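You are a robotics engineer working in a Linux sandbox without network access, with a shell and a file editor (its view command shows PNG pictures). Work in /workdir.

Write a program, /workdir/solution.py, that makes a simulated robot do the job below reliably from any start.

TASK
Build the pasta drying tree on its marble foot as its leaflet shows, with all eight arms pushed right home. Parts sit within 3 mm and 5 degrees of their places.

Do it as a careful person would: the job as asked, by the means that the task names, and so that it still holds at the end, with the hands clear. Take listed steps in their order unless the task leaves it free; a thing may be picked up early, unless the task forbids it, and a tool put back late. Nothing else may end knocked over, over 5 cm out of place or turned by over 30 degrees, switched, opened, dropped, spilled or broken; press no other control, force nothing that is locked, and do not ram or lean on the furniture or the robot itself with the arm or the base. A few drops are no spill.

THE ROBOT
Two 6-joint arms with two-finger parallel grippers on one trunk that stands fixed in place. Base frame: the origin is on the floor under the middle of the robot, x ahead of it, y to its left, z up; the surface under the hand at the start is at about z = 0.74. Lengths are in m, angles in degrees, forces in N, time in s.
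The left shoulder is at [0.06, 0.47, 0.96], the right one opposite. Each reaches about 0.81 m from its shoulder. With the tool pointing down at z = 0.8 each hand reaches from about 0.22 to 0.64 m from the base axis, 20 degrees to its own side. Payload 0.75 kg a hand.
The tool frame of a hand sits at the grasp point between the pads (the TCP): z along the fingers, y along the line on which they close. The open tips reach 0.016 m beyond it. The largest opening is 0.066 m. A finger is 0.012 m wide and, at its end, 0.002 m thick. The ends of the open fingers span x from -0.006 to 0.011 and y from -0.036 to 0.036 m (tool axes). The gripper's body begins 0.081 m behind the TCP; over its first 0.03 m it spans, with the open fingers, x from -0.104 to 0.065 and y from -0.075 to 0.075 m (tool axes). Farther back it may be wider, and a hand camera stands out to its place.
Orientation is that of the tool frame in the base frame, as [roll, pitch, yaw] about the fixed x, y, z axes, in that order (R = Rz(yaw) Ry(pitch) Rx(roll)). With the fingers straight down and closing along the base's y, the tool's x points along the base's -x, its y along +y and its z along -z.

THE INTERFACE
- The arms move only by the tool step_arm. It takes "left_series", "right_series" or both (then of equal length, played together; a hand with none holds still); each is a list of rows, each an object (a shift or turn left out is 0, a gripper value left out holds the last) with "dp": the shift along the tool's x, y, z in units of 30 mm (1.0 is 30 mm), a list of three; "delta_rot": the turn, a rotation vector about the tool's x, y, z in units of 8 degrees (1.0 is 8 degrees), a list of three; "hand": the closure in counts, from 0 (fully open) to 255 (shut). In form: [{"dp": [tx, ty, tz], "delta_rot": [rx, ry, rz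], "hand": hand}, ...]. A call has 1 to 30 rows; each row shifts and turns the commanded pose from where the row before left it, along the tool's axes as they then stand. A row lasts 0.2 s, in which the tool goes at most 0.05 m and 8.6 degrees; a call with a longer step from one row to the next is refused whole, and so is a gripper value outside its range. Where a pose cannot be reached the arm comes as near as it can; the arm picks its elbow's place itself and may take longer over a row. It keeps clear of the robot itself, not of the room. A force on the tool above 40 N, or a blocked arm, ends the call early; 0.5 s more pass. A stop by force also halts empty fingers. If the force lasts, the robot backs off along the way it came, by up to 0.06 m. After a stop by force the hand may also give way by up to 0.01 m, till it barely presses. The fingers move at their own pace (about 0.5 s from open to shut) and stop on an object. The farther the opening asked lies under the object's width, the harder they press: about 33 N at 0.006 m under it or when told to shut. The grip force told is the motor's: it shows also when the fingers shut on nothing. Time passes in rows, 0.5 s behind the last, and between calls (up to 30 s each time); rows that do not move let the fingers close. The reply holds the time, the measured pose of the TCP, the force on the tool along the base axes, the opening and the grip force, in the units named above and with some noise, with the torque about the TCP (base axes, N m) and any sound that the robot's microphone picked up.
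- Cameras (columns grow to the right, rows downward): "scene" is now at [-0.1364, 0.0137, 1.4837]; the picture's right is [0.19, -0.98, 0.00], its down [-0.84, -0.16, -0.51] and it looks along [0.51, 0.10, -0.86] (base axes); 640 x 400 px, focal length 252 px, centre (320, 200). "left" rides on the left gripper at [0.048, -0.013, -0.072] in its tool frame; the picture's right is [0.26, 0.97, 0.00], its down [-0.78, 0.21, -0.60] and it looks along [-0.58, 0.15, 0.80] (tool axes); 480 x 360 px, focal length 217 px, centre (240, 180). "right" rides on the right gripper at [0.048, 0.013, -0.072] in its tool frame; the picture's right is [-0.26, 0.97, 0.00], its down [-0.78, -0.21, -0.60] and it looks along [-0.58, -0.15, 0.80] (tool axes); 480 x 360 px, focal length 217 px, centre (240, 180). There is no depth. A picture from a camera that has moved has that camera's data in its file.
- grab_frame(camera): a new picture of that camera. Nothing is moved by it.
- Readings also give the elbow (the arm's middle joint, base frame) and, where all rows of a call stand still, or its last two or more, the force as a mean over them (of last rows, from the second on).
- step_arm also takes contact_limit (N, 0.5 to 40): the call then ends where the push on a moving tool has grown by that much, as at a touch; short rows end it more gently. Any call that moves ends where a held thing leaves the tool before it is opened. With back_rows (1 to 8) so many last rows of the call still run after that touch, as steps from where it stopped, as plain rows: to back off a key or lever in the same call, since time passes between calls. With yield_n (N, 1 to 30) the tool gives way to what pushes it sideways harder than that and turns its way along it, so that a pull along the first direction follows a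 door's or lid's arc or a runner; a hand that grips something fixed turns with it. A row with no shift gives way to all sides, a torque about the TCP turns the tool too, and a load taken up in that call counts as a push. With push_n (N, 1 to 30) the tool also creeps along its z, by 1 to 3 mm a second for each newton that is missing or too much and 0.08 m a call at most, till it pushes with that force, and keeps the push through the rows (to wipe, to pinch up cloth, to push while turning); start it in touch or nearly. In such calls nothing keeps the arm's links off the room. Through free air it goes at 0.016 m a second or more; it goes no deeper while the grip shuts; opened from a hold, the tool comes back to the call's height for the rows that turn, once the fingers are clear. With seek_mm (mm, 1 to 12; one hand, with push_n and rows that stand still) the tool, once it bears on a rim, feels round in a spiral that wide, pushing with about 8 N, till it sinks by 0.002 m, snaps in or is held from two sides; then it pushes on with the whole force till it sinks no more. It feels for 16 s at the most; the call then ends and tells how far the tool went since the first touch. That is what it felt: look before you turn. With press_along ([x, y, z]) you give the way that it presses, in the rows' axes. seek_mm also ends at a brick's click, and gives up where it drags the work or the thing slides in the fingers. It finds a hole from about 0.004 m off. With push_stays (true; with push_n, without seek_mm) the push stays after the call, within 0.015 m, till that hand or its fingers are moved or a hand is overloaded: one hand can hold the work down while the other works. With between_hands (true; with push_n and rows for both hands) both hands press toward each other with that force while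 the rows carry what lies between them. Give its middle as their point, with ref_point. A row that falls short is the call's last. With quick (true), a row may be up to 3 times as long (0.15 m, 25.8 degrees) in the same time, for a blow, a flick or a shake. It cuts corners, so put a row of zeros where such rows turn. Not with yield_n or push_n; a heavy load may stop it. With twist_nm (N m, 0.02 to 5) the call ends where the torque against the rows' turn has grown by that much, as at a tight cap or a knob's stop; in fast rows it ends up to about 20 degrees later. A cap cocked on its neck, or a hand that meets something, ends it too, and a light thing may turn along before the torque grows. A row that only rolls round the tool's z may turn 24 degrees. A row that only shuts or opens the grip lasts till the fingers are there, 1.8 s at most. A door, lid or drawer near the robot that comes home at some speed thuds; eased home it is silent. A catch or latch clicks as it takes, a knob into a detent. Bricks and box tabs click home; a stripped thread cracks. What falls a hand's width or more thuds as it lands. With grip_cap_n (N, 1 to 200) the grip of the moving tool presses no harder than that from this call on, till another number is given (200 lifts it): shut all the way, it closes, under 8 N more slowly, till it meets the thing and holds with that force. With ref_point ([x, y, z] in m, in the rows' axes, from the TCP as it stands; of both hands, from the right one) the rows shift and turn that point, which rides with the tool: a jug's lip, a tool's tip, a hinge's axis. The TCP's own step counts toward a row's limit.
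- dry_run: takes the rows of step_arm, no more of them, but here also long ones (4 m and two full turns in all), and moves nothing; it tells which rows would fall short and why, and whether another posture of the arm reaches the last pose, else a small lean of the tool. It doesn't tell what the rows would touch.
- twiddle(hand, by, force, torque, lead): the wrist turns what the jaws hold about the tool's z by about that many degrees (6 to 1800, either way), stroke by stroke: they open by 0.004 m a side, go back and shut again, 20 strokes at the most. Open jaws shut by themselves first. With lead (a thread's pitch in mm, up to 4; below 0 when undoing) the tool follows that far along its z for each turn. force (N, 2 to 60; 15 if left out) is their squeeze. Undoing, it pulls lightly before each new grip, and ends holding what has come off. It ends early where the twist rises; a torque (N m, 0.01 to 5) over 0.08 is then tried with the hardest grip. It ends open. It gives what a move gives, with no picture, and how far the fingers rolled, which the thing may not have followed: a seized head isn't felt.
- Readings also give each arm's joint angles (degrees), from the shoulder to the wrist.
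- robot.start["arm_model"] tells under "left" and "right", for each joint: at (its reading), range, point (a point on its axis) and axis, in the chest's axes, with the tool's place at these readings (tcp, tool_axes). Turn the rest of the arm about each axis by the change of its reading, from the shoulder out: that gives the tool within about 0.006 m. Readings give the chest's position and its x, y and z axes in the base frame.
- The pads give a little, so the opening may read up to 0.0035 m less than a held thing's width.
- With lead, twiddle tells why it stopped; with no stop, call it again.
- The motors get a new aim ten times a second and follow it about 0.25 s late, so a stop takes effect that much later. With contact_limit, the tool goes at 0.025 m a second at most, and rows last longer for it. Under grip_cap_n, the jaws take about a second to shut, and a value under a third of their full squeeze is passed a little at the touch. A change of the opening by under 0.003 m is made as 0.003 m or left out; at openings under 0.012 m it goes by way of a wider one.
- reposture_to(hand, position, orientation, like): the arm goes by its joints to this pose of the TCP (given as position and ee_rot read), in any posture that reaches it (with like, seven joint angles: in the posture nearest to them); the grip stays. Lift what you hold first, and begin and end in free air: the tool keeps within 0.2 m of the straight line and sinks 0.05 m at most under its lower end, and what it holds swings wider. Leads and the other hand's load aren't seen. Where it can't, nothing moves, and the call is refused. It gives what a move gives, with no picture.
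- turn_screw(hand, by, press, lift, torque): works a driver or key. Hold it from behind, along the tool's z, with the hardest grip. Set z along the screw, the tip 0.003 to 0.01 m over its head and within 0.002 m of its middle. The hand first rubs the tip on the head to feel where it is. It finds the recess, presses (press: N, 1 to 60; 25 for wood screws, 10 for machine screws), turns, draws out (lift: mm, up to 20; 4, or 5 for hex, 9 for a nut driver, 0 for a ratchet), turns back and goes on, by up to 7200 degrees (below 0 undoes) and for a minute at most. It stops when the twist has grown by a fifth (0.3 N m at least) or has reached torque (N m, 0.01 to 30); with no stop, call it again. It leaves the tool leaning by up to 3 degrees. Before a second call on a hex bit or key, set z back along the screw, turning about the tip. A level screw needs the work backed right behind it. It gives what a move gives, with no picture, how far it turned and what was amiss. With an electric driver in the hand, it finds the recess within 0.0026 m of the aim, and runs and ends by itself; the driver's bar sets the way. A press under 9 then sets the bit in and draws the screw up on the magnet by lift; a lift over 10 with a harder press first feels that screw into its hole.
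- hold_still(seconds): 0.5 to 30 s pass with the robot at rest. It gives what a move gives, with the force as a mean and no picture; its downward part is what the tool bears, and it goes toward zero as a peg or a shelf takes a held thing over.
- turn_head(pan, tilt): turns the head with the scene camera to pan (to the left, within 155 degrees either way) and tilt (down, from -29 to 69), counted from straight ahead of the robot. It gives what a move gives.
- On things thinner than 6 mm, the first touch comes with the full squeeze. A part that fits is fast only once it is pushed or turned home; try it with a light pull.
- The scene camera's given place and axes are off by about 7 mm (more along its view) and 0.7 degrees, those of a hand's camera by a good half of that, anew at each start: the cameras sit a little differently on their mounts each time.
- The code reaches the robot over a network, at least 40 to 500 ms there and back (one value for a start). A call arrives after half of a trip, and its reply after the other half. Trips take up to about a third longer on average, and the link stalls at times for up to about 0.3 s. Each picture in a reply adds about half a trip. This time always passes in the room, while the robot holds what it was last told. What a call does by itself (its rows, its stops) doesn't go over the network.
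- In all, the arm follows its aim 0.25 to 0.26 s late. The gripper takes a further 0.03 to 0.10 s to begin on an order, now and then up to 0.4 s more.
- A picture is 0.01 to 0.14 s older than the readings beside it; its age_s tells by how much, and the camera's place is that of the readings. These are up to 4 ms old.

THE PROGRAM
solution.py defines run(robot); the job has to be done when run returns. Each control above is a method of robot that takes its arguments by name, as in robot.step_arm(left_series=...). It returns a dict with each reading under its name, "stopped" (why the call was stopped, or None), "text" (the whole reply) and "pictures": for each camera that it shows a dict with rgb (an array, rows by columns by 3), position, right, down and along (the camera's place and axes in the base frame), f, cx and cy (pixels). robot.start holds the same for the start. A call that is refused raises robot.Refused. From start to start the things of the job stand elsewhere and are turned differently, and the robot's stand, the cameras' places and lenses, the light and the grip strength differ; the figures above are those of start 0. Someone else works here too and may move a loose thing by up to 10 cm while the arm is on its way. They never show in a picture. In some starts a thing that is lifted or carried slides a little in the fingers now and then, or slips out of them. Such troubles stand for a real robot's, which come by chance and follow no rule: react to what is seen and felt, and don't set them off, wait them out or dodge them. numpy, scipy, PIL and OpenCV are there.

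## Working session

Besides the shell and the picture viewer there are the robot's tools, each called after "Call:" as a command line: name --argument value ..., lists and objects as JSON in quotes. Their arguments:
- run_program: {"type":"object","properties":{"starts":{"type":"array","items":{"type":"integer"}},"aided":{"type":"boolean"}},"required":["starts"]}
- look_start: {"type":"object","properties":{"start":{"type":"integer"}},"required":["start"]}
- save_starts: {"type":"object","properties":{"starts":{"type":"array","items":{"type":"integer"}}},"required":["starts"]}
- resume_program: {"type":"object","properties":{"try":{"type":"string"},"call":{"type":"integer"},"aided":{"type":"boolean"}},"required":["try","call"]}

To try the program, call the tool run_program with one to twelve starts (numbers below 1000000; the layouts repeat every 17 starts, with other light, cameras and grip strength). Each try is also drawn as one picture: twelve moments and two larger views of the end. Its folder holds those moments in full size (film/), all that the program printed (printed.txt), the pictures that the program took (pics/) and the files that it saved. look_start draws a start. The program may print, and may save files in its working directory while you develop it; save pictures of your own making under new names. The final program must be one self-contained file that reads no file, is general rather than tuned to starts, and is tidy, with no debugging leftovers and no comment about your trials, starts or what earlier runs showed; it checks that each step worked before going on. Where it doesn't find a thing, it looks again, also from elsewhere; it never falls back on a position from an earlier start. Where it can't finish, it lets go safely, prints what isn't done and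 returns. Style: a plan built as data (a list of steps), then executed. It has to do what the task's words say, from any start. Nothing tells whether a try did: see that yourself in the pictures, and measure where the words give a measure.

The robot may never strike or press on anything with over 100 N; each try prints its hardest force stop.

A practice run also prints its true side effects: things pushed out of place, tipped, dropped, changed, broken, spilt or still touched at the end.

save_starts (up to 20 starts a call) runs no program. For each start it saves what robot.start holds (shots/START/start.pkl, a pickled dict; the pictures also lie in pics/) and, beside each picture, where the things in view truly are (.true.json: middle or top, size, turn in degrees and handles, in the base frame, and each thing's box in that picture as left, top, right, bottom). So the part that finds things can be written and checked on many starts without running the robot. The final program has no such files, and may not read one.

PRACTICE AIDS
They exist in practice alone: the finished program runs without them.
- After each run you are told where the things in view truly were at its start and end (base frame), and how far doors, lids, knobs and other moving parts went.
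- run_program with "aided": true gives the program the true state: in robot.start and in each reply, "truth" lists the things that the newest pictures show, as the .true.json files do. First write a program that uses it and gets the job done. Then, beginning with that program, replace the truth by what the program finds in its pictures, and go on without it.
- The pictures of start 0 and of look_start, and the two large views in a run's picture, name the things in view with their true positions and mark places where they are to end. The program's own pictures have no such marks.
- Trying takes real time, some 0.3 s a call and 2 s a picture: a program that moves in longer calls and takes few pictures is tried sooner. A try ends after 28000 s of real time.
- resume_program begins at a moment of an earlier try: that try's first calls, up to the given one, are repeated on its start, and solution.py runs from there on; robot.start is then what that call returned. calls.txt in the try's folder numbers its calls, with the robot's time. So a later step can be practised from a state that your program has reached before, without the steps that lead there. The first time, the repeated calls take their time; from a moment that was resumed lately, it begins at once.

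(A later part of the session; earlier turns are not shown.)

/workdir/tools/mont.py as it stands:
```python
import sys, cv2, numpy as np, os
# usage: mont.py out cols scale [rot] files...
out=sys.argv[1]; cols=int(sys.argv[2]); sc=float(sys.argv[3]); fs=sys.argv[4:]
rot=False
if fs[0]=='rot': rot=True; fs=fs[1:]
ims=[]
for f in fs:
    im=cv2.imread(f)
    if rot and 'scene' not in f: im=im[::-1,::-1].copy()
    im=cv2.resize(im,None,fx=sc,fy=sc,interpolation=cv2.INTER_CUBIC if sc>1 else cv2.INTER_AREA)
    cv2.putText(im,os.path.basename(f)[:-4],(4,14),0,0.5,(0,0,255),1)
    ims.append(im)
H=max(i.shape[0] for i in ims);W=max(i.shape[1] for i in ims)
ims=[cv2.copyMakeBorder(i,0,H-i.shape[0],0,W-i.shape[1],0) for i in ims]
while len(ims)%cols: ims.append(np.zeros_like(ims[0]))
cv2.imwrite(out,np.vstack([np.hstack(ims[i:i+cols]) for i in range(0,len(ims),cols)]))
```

View /tmp/o.png

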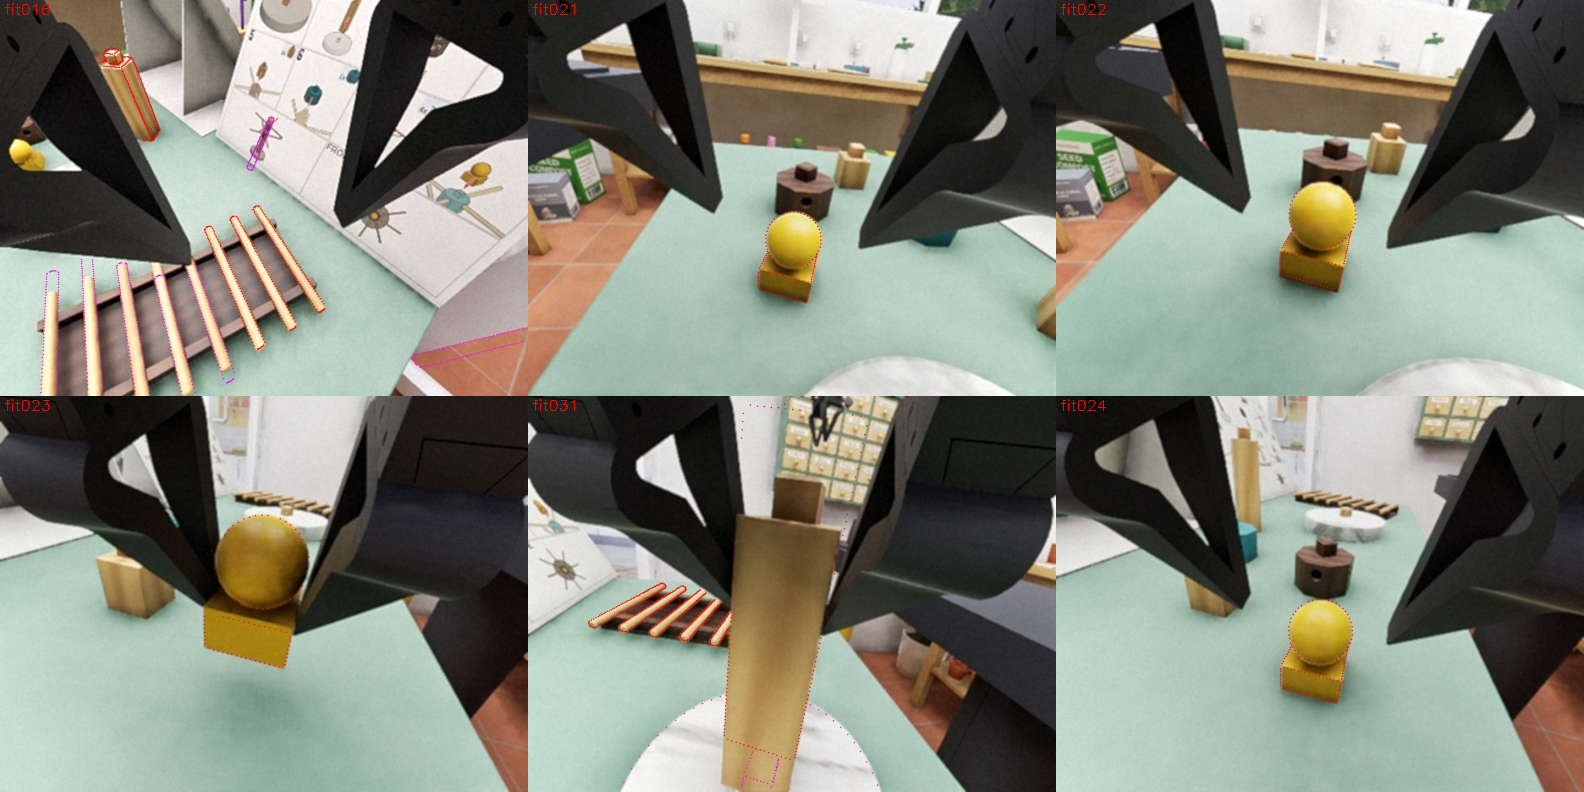

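```bash
cd /workdir/runs/017_start2; tail -22 log.txt | cut -c1-220; python ../../tools/mont.py /tmp/o.png 2 0.8 fit057.jpg fit058.jpg fit061.jpg fit063.jpg
```

```text
[211 430s]    settle right 1 [ 0.5 -0.4 -0.6 -0.   0.1  0.1]
[212 430s]  pic 63 right
[212 430s]      track arm 7 OK 0.98/53 [ 0.  -0.   0.1  0.1 -0.1 -0. ]
[212 430s]      track dark hub OK 0.89/45 [-0.   0.2  0.2  0.3 -0.3 -0.1]
[212 430s]      track column OK 0.93/57 [ 0.  0. -0. -0. -0.  0.]
[213 432s]    settle right 1 [ 0.8  0.  -0.2 -0.1 -0.1 -0. ]
[214 434s]    push right [-0.6 -0.2  0.1  0.1  0.   0. ] F [-11.7 -17.6  -2.7] other moved [ 0.5  0.6 -0.2]
[215 437s]    push right [-2.7 -2.6 -1.  -0.5  0.4 -0.2] F [-17.2 -25.3  -1.9] other moved [2.5 2.5 0. ]
[216 438s]    push right [-4.5 -4.7 -1.5 -1.   0.6 -0.2] F [-20.6 -30.6  -1.4] other moved [ 2.4  2.5 -0.1]
[217 440s]    TEXT step_arm ['stops so far: 1, the hardest at 40 N', 'stopped in row 4 (right hand): the force on the tool passed its limit at 40 N (the readings are from after the stop); the commanded pose is now the me
[218 441s]    TEXT reposture_to ['stops so far: 1, the hardest at 40 N']
[218 441s] ## trouble (push arm 1 of 4 home in the dark hub): the right arm was stopped
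[219 442s]    TEXT step_arm ['stops so far: 1, the hardest at 40 N']
[220 443s]    TEXT step_arm ['stops so far: 1, the hardest at 40 N']
[221 446s]    TEXT step_arm ['stops so far: 1, the hardest at 40 N']
[222 450s]    TEXT step_arm ['stops so far: 1, the hardest at 40 N']
[223 451s]    TEXT step_arm ['stops so far: 1, the hardest at 40 N']
[224 453s]    TEXT step_arm ['stops so far: 1, the hardest at 40 N']
[225 456s]    TEXT step_arm ['stops so far: 1, the hardest at 40 N']
[226 461s]    TEXT step_arm ['stops so far: 1, the hardest at 40 N']
[226 461s] ## not done: push arm 1 of 4 home in the dark hub
[226 461s] ## calls 226 pics 63 cpu 25
```

View /tmp/o.png

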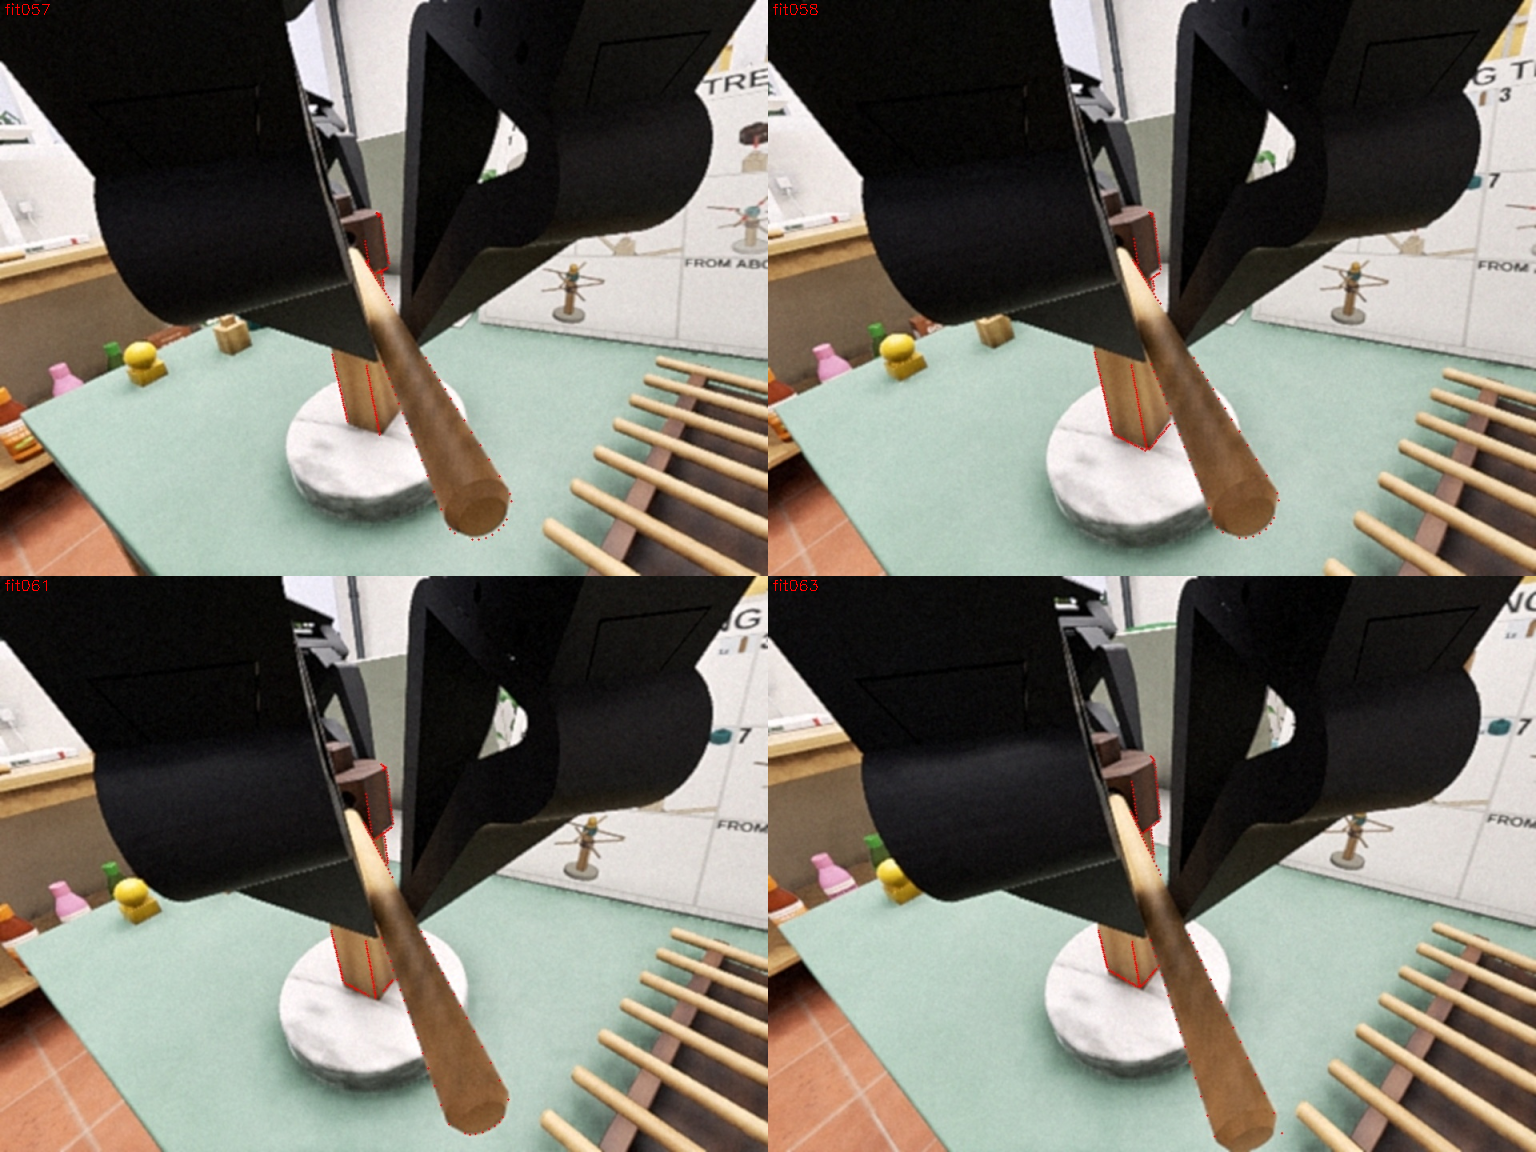

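```bash
cd /workdir; ls; wc -l src/*.py; cat src/10_geometry.py src/20_shapes.py src/30_view.py
```

```text
dev
pics
runs
shots
solution.py
src
start0
tools
  127 src/10_geometry.py
  156 src/20_shapes.py
  139 src/30_view.py
  211 src/40_belief.py
  228 src/45_sight.py
  167 src/50_arm.py
   87 src/55_space.py
  159 src/60_cell.py
  155 src/70_hands.py
  288 src/75_build.py
   55 src/80_plan.py
 1772 total
from collections import Counter, namedtuple
from itertools import combinations, product

import cv2
import numpy as np
from scipy.sparse.csgraph import dijkstra
from scipy.spatial import ConvexHull

MM = 0.001
DEG = np.pi / 180
TABLE = 0.74
UP = np.array([0.0, 0.0, 1.0])


class Trouble(Exception):
    """A step did not work out."""


# ---------------------------------------------------------------- geometry

def unit(v):
    return v / (np.linalg.norm(v, axis=-1, keepdims=True) + 1e-15)


def spin(vector):
    """Rotation matrix of a rotation vector."""
    return cv2.Rodrigues(np.asarray(vector, float))[0]


def spin_of(R):
    """Rotation vector of a rotation matrix."""
    half = np.array([R[2, 1] - R[1, 2], R[0, 2] - R[2, 0], R[1, 0] - R[0, 1]]) / 2
    return half if np.trace(R) > 2.9999 else cv2.Rodrigues(np.ascontiguousarray(R))[0].ravel()


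def about_x(degrees):
    return spin([degrees * DEG, 0, 0])


def about_y(degrees):
    return spin([0, degrees * DEG, 0])


def about_z(degrees):
    return spin([0, 0, degrees * DEG])


def frame(R=np.eye(3), p=(0, 0, 0)):
    T = np.eye(4)
    T[:3, :3], T[:3, 3] = R, p
    return T


def shift(*p):
    return frame(p=np.ravel(p))


def inverse(T):
    return frame(T[:3, :3].T, -T[:3, :3].T @ T[:3, 3])


def carry(T, points):
    return np.asarray(points) @ T[:3, :3].T + T[:3, 3]


def nudge(T, twist):
    """T shifted, and turned about its own origin, along its parent's axes."""
    return frame(spin(twist[3:]) @ T[:3, :3], T[:3, 3] + twist[:3])


def gap(A, B):
    """The twist that nudges B into A."""
    return np.r_[A[:3, 3] - B[:3, 3], spin_of(A[:3, :3] @ B[:3, :3].T)]


def spatial(R, origin):
    """Maps a twist about origin, in the axes R, to one about the world's origin."""
    return np.block([[R, np.cross(origin, R.T).T], [np.zeros((3, 3)), R]])


def spread(mm, degrees):
    """Covariance of a pose with these deviations in place and turn."""
    return np.diag(np.r_[np.ones(3) * mm * MM, np.ones(3) * degrees * DEG] ** 2)


def ramp(x, zero, one):
    return np.clip((x - zero) / (one - zero), 0, 1)


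def heading(v):
    return np.arctan2(v[1], v[0]) / DEG


def level(degrees):
    return np.array([np.cos(degrees * DEG), np.sin(degrees * DEG), 0])


def wrap(degrees, period=360):
    return (degrees + period / 2) % period - period / 2


def slope_of(T):
    """The angle between a frame's z axis and its parent's."""
    return np.arccos(np.clip(T[2, 2], -1, 1)) / DEG


def pointing(p, azimuth, tilt):
    """Tool pose at p whose fingers close level and lean from straight down toward azimuth."""
    return frame(about_z(azimuth) @ about_y(-tilt) @ np.diag([-1.0, 1, -1]), p)


def from_segment(points, a, b):
    """Distance of points from the line segment between a and b."""
    along = np.clip((points - a) @ (b - a) / max((b - a) @ (b - a), 1e-12), 0, 1)
    return np.linalg.norm(points - a - np.multiply.outer(along, b - a), axis=-1)


def cuboid(*spans):
    return np.array(list(product(*spans))) * MM


def skin(hulls, pitch=7 * MM):
    """Points along the edges of convex hulls."""
    points = [np.linspace(hull[a], hull[b], int(np.linalg.norm(hull[a] - hull[b]) / pitch) + 2) for hull in hulls
              for a, b in {pair for face in ConvexHull(hull).simplices for pair in combinations(sorted(face), 2)}]
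    points = np.vstack([*hulls, *points])
    return points[np.unique(np.round(points / pitch), axis=0, return_index=True)[1]]


# ------------------------------------------------------------------ shapes

class Shape:
    """Convex solids about a z axis, with points along their edges."""

    def __init__(self, height, radius):
        self.height, self.radius = height * MM, radius * MM
        self.rows, self.solids, self.hulls, self.ball = [], [], [], None

    def edge(self, a, b, face1, face2, soft=False, pitch=2 * MM, margin=MM):
        """A soft edge shows only where it is part of the outline."""
        length = np.linalg.norm(b - a)
        count = max(1, round((length - 2 * margin) / pitch))
        for k in range(count):
            t = (margin + (length - 2 * margin) * (k + 0.5) / count) / length
            self.rows.append(np.r_[a + (b - a) * t, (b - a) / length, face1, face2, soft])

    def solid(self, normals, corners):
        self.solids.append((normals, (corners @ normals.T).max(0)))
        self.hulls.append(corners)

    def prism(self, sides, profile, soft=(), pitch=2 * MM):
        """profile lists (radius, z) in mm from the bottom up; many sides make it round."""
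        profile = np.array(profile) * MM
        angle = 2 * np.pi * np.arange(sides) / sides
        corner = np.c_[np.cos(angle + np.pi / sides), np.sin(angle + np.pi / sides)]
        corner /= np.cos(np.pi / sides) if sides <= 8 else 1
        rings = [np.c_[r * corner, np.full(sides, z)] for r, z in profile]
        walls = [unit(np.c_[dz * np.cos(angle), dz * np.sin(angle), np.full(sides, -dr)])
                 for dr, dz in np.diff(profile, axis=0)]
        faces = [np.tile(-UP, (sides, 1)), *walls, np.tile(UP, (sides, 1))]
        for j, ring in enumerate(rings):
            for i in range(sides):
                self.edge(ring[i - 1], ring[i], faces[j][i], faces[j + 1][i], j in soft, pitch,
                          MM if sides <= 8 else 0)
                if j < len(walls) and profile[j + 1, 1] - profile[j, 1] > 3 * MM:
                    self.edge(ring[i], rings[j + 1][i], walls[j][i], walls[j][(i + 1) % sides],
                              sides > 8, pitch)
        self.solid(np.vstack([*walls, UP, -UP]), np.vstack(rings))
        return self

    def tenon(self):
        z = self.height / MM
        return self.prism(4, [(8, z), (8, z + 13.5), (6.5, z + 15)], soft=(2,))

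    def holes(self, first):
        for out in (level(first + 90 * k) for k in range(4)):
            side = np.cross(UP, out)
            for a in np.arange(16) * np.pi / 8:
                point = out * self.radius + UP * HOLE_Z + HOLE_R * (np.cos(a) * side + np.sin(a) * UP)
                self.rows.append(np.r_[point, np.cos(a) * UP - np.sin(a) * side, out, out, False])
        return self

    def sphere(self, z, radius):
        self.ball = (UP * z, radius)
        k = np.arange(60) + 0.5
        rise, angle = 1 - k / 30, np.pi * (1 + 5 ** 0.5) * k
        normals = np.c_[np.sqrt(1 - rise ** 2)[:, None] * np.c_[np.cos(angle), np.sin(angle)], rise]
        self.solid(normals, UP * z + normals * radius * 0.97)
        return self

    def hides(self, eye, points, grow=0.0):
        """Which points lie behind this shape as seen from eye."""
        rays, hidden = points - eye, np.zeros(len(points), bool)
        for normals, offsets in self.solids:
            rate = rays @ normals.T
            t = (offsets + grow - normals @ eye) / np.where(abs(rate) < 1e-12, 1e-12, rate)
            enter = np.where(rate < 0, t, 0).max(1).clip(0)
            leave = np.where(rate >= 0, t, 1).min(1).clip(None, 1)
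            hidden |= (leave - enter) * np.linalg.norm(rays, axis=1) > 1.2 * MM
        return hidden

    def filling(self, grow):
        """Points spread over the shape's main body, grown or shrunk by this much."""
        corners = np.vstack(self.hulls if self.ball else self.hulls[:1])
        heights = np.linspace(corners[:, 2].min() - grow, corners[:, 2].max() + grow, 5 + int(self.height / 0.015))
        return np.array([level(45 * k) * (self.radius + grow) + UP * z for z in heights for k in range(8)])

    def outline(self, eye):
        """The edge points that show from eye, and the edges' directions."""
        rows = self.rows = np.asarray(self.rows)
        sight = unit(eye - rows[:, :3])
        a, b = (sight * rows[:, 6:9]).sum(1), (sight * rows[:, 9:12]).sum(1)
        rows = rows[np.where(rows[:, 12] > 0, a * b < 0, np.maximum(a, b) > 0.04), :6]
        if self.ball:
            centre, radius = self.ball
            toward, ratio = unit(eye - centre), radius / np.linalg.norm(eye - centre)
            u = unit(np.cross(toward, [0.01, 0, 1]))
            angle = np.arange(48)[:, None] * np.pi / 24
            out = np.cos(angle) * u + np.sin(angle) * np.cross(toward, u)
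            rim = centre + radius * (toward * ratio + out * np.sqrt(1 - ratio ** 2))
            rows = np.vstack([rows, np.c_[rim, np.cross(toward, out)]])
        rows = rows[~self.hides(eye, rows[:, :3], -0.1 * MM)] if self.solids else rows
        return rows[:, :3], rows[:, 3:]


def block(sides, radius, height):
    return Shape(height, radius).prism(sides, [(radius, 0), (radius, height)])


HOLE_Z, HOLE_R, HOLE_DEPTH = 25 * MM, 5.6 * MM, 22 * MM
HALF_ARM = 75 * MM
TENON = 15 * MM
PLAY = 2.0  # degrees that a part can turn either way on its tenon

# rests: the tilts at which it can lie on a table; twists: the turns after which it looks much the same;
# grip: the height and the width at which it is gripped; first_hole: a hub's holes, in degrees from its tenon's faces
Kind = namedtuple("Kind", "shape colour rests twists grip first_hole", defaults=(None,))
KINDS = {
    "foot": Kind(Shape(26, 75).prism(64, [(75, 3), (75, 24), (73, 26)], (1, 2), 5 * MM).tenon(), "white", [0],
                 range(-40, 50, 8), (41, 16)),
    "column": Kind(block(4, 17, 130).tenon(), "wood", [0, 90], (), (65, 34)),
    "dark hub": Kind(block(8, 28, 36).tenon().holes(45), "brown", [0, 90, 145, 180], (0, 45), (24, 56), 45),
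    "spacer": Kind(block(4, 17, 40).tenon(), "wood", [0, 90, 180], (), (25, 34)),
    "teal hub": Kind(block(8, 28, 36).tenon().holes(0), "teal", [0, 90, 145, 180], (0, 45), (24, 56), 0),
    "finial": Kind(block(4, 17, 18).sphere(35 * MM, 18 * MM), "yellow", [0, 88], (), (16, 34)),
    "arm": Kind(Shape(150, 5).prism(20, [(3.5, -75), (5, -73.5), (5, 73.5), (3.5, 75)], (0, 1, 2, 3), 3 * MM),
                "wood", [90], (), (0, 10)),
}
RACK_HEIGHT = 21 * MM
RACK_BLOCKS = [cuboid((-50, 50), (-135, 135), (-50, 6)), cuboid((-50, -41), (-135, 135), (-50, 21)),
               cuboid((41, 50), (-135, 135), (-50, 21))]
LYING = frame(about_y(90))
PAD = shift(-2 * MM, 0, 10 * MM)  # the middle of the finger pads, in the tool frame
APPROACH = 75 * MM  # the straight way in to a grasp

# A finger in the tool frame (mm, y outward from its pad): its hulls, and the edges that its camera sees.
FINGER_HULLS = [
    np.array([[-3.3, 0, 17], [5, 0, 17], [6, 2.3, 17], [-3.3, 2.3, 17], [-26.5, 6.5, -49], [-26, 28, -49],
              [17.5, 5.6, -39.5], [17, 24.7, -34.7]]) * MM,
    np.array([[x, y, z] for y in (6, 31) for x, z in
              ((-27, -49), (-27, -70), (18, -39), (24, -43), (27.5, -49), (27, -70))]) * MM]
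FINGER_EDGES = np.array([
    [[6.37, 2.32, 17.16], [17.01, 24.63, -34.67]], [[-3.08, 0.13, 16.7], [-26.54, 6.56, -49.13]],
    [[-3.08, 0.13, 16.7], [4.4, 0.08, 16.57]], [[0.22, 2.12, -0.85], [-19.35, 7.42, -55.51]],
    [[0.22, 2.12, -0.85], [9.1, 5.94, -42.89]]]) * MM


def both_fingers(points, width):
    return [(points + [0, width / 2, 0]) * [1, sign, 1] for sign in (1, -1)]


def finger_shape(width, edges=FINGER_EDGES):
    shape = Shape(0, 30)
    for a, b in np.concatenate(both_fingers(edges, width)):
        shape.edge(a, b, [1, 0, 0], [0, 0, -1], pitch=2.5 * MM, margin=2.5 * MM)
    return shape


def hand_hulls(width):
    finger = [np.vstack([FINGER_HULLS[0], cuboid((-6, 11), (0, 2), (16,))]), FINGER_HULLS[1]]
    return [side for hull in finger for side in both_fingers(hull, width)] + [
        cuboid((-24, 24), (-75, 75), (-97, -66)), cuboid((24, 66), (-26, 26), (-95, -66)),
        cuboid((-106, -20), (-24, 24), (-135, -95)), cuboid((-35, 35), (-35, 35), (-235, -95))]


# ---------------------------------------------------------------- pictures

Fit = namedtuple("Fit", "T share count information pull")


class View:
    """A picture, with the means to lay shapes over its edges. Poses are in the camera's frame."""

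    def __init__(self, picture, camera):
        self.rgb, self.f, self.camera = picture["rgb"], picture["f"], camera
        self.centre = np.array([picture["cx"], picture["cy"]]) - 0.5
        self.tones = cv2.GaussianBlur(np.log(self.rgb.astype(np.float32) + 40) * 100, (0, 0), 0.7)
        self.free = np.ones(self.rgb.shape[:2], bool)
        self.slopes = self.colours = None

    def pixels(self, points):
        return points[..., :2] / np.maximum(points[..., 2:], 5 * MM) * self.f + self.centre

    def sample(self, image, pixels):
        """Values of image at pixels; 0 outside the picture."""
        at = np.round(pixels).astype(int)
        inside = ((at >= 3) & (at < np.array(self.free.shape[::-1]) - 3)).all(-1)
        return np.where(inside, image[at[..., 1] * inside, at[..., 0] * inside], 0)

    def on_plane(self, image, points):
        """Values of image at points given in the room."""
        return self.sample(image * self.free, self.pixels(carry(inverse(self.camera.world()), points)))

    def colour(self, name, table_points):
        """How much each pixel looks like this colour, judged against the table top's own."""
        if self.colours is None:
            logs = np.log(cv2.GaussianBlur(self.rgb.astype(np.float32), (0, 0), 0.7) + 10)
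            tints = logs[..., 0] - logs[..., 1], logs[..., 2] - logs[..., 1], logs[..., 1]
            seen = np.array([self.on_plane(tint, table_points) for tint in tints]).T
            seen = seen[(seen[:, 2] > 4.5) & (seen[:, 0] > -0.4)]
            if len(seen) > len(self.camera.tints):
                self.camera.tints = seen
            seen = self.camera.tints
            if len(seen) < 20:
                return np.zeros(self.free.shape)
            mint = np.median(seen[abs(seen[:, 0] - np.percentile(seen[:, 0], 20)) < 0.04], axis=0)
            red, blue, light = (tint - own for tint, own in zip(tints, mint))
            warm, yellow = ramp(red, 0.08, 0.16), -blue / np.maximum(red, 0.05)
            self.colours = {
                "table": ramp(np.maximum(abs(red), abs(blue)), 0.09, 0.05) * ramp(light, -1.1, -0.8),
                "white": ramp(abs(red - 0.14), 0.11, 0.07) * ramp(blue, -0.05, 0) * ramp(light, -0.7, -0.4),
                "wood": warm * ramp(abs(yellow - 1.15), 0.95, 0.65) * ramp(light, -1.3, -0.9),
                "yellow": ramp(yellow, 1.7, 2.2) * ramp(blue, -0.2, -0.35),
                "brown": warm * ramp(light, -0.15, -0.3) * np.maximum(ramp(yellow, 0.65, 0.4), ramp(light, -0.9, -1.2)),
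                "teal": ramp(red, -0.12, -0.22)}
        return self.colours[name]

    def cover(self, hulls, grow=0):
        """The part of the picture that these convex hulls fill."""
        mask = np.zeros(self.free.shape, np.uint8)
        for hull in hulls:
            if hull[:, 2].max() > 0.01:
                cv2.fillConvexPoly(mask, cv2.convexHull(np.round(self.pixels(hull)).astype(np.int32)), 1)
        return cv2.dilate(mask, cv2.getStructuringElement(cv2.MORPH_ELLIPSE, (2 * grow + 1,) * 2)) > 0

    def edges(self, shape, T, others=()):
        """The shape's visible edge points, their pixels and the edges' normals in the picture."""
        points, along = shape.outline(inverse(T)[:3, 3])
        points, along = carry(T, points), along @ T[:3, :3].T
        shown = (points[:, 2] > 0.02) & (self.sample(self.free, self.pixels(points)) > 0)
        for other, there in others:
            back = inverse(there)
            shown[shown] = ~other.hides(back[:3, 3], carry(back, points[shown]), 0.8 * MM)
        points, along = points[shown], along[shown]
        pixels = self.pixels(points)
        tangent = unit(self.pixels(points + 1e-4 * along) - pixels)
        return points, pixels, np.c_[-tangent[:, 1], tangent[:, 0]]

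    def match(self, pixels, normals, reach):
        """Offset and strength of the likeliest edge within reach of each pixel."""
        steps = np.arange(-reach - 1.5, reach + 1.51, 0.5)
        line = pixels[:, None] + steps[:, None] * normals[:, None]
        profile = 0
        for aside in (-1, 0, 1):
            at = (line + aside * normals[:, None, ::-1] * [1, -1]).astype(np.float32)
            profile += cv2.remap(self.tones, at, None, cv2.INTER_CUBIC, borderMode=cv2.BORDER_REPLICATE) / 3
        slope = np.linalg.norm(profile[:, 2:] - profile[:, :-2], axis=2)
        before, here, after = slope[:, :-2], slope[:, 1:-1], slope[:, 2:]
        offset = steps[2:-2] + 0.25 * np.clip((before - after) / np.minimum(before - 2 * here + after, -1e-6), -1, 1)
        strength = np.where((here >= before) & (here > after), here, 0)
        best = np.arange(len(pixels)), (np.sqrt(strength) * np.exp(-0.8 * (offset / reach) ** 2)).argmax(1)
        return offset[best], strength[best]

    def fit(self, shape, T, expected, doubt, others=(), reaches=(5, 4, 3, 2.5, 2, 2)):
        """Refines T against the edges, given the pose expected with the covariance doubt.

        The result's share tells how many of the visible edge points were found in place.
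        """
        prior = np.linalg.inv(doubt)
        for reach in reaches:
            points, pixels, normals = self.edges(shape, T, others)
            if len(points) < 12:
                return Fit(T, 0.0, 0, None, None)
            offset, strength = self.match(pixels, normals, reach)
            depth = points[:, 2:]
            rate = self.f * np.c_[normals / depth, -(normals * points[:, :2]).sum(1, keepdims=True) / depth ** 2]
            J = np.c_[rate, np.cross(points - T[:3, 3], rate)]
            trust = np.clip(strength / 12, 0, 1) * (strength > 2) / (0.3 * reach) ** 2
            step, pull = np.zeros(6), prior @ gap(expected, T)
            for width in (0.5, 0.5, 0.25, 0.25, 0.25):
                weight = trust / (1 + ((offset - J @ step) / (width * reach)) ** 2) ** 2
                information = J.T @ (J * weight[:, None])
                step = np.linalg.solve(information + prior, J.T @ (weight * offset) + pull)
            T = nudge(T, step)
        rest = offset - J @ step
        share = np.mean((abs(rest) < 0.8) & (strength > 3))
        return Fit(T, share, len(points), information, J.T @ (weight * rest))

    def search(self, shape, poses, span, others=()):
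        """Slides each pose up to span pixels over the picture; returns them best first."""
        if self.slopes is None:
            soft = cv2.GaussianBlur(self.tones, (0, 0), 0.8)
            dx, dy = cv2.Sobel(soft, -1, 1, 0) / 8, cv2.Sobel(soft, -1, 0, 1) / 8
            maps = []
            for c, s, _ in (level(22.5 * k).astype(np.float32) for k in range(8)):
                across = (np.linalg.norm(dx * c + dy * s, axis=2) - np.linalg.norm(dy * c - dx * s, axis=2)).clip(0)
                across = np.where(self.free, across / (across + 5), 0.15).astype(np.float32)
                maps.append(cv2.GaussianBlur(cv2.dilate(across, np.ones((3, 3))), (0, 0), 1))
            self.slopes = np.pad(maps, ((0, 0), (60, 60), (60, 60)))
        span, found = int(min(span, 60)), []
        for T in poses:
            points, pixels, normals = self.edges(shape, T, others)
            if len(points) < 12:
                continue
            kinds = np.round(np.arctan2(normals[:, 1], normals[:, 0]) * 8 / np.pi).astype(int) % 8
            score = sum(self.slopes[kind, y - span:y + span + 1, x - span:x + span + 1]
                        for kind, (x, y) in zip(kinds, np.round(pixels).astype(int) + 60)) / len(points)
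            down, right = np.array(np.unravel_index(score.argmax(), score.shape)) - span
            ray = points.mean(0) / points[:, 2].mean()
            swing = np.cross(unit(ray), unit(ray + np.array([right, down, 0]) / self.f))
            found.append((score.max(), frame(spin(swing)) @ T))
        return [T for _, T in sorted(found, key=lambda entry: -entry[0])]
```

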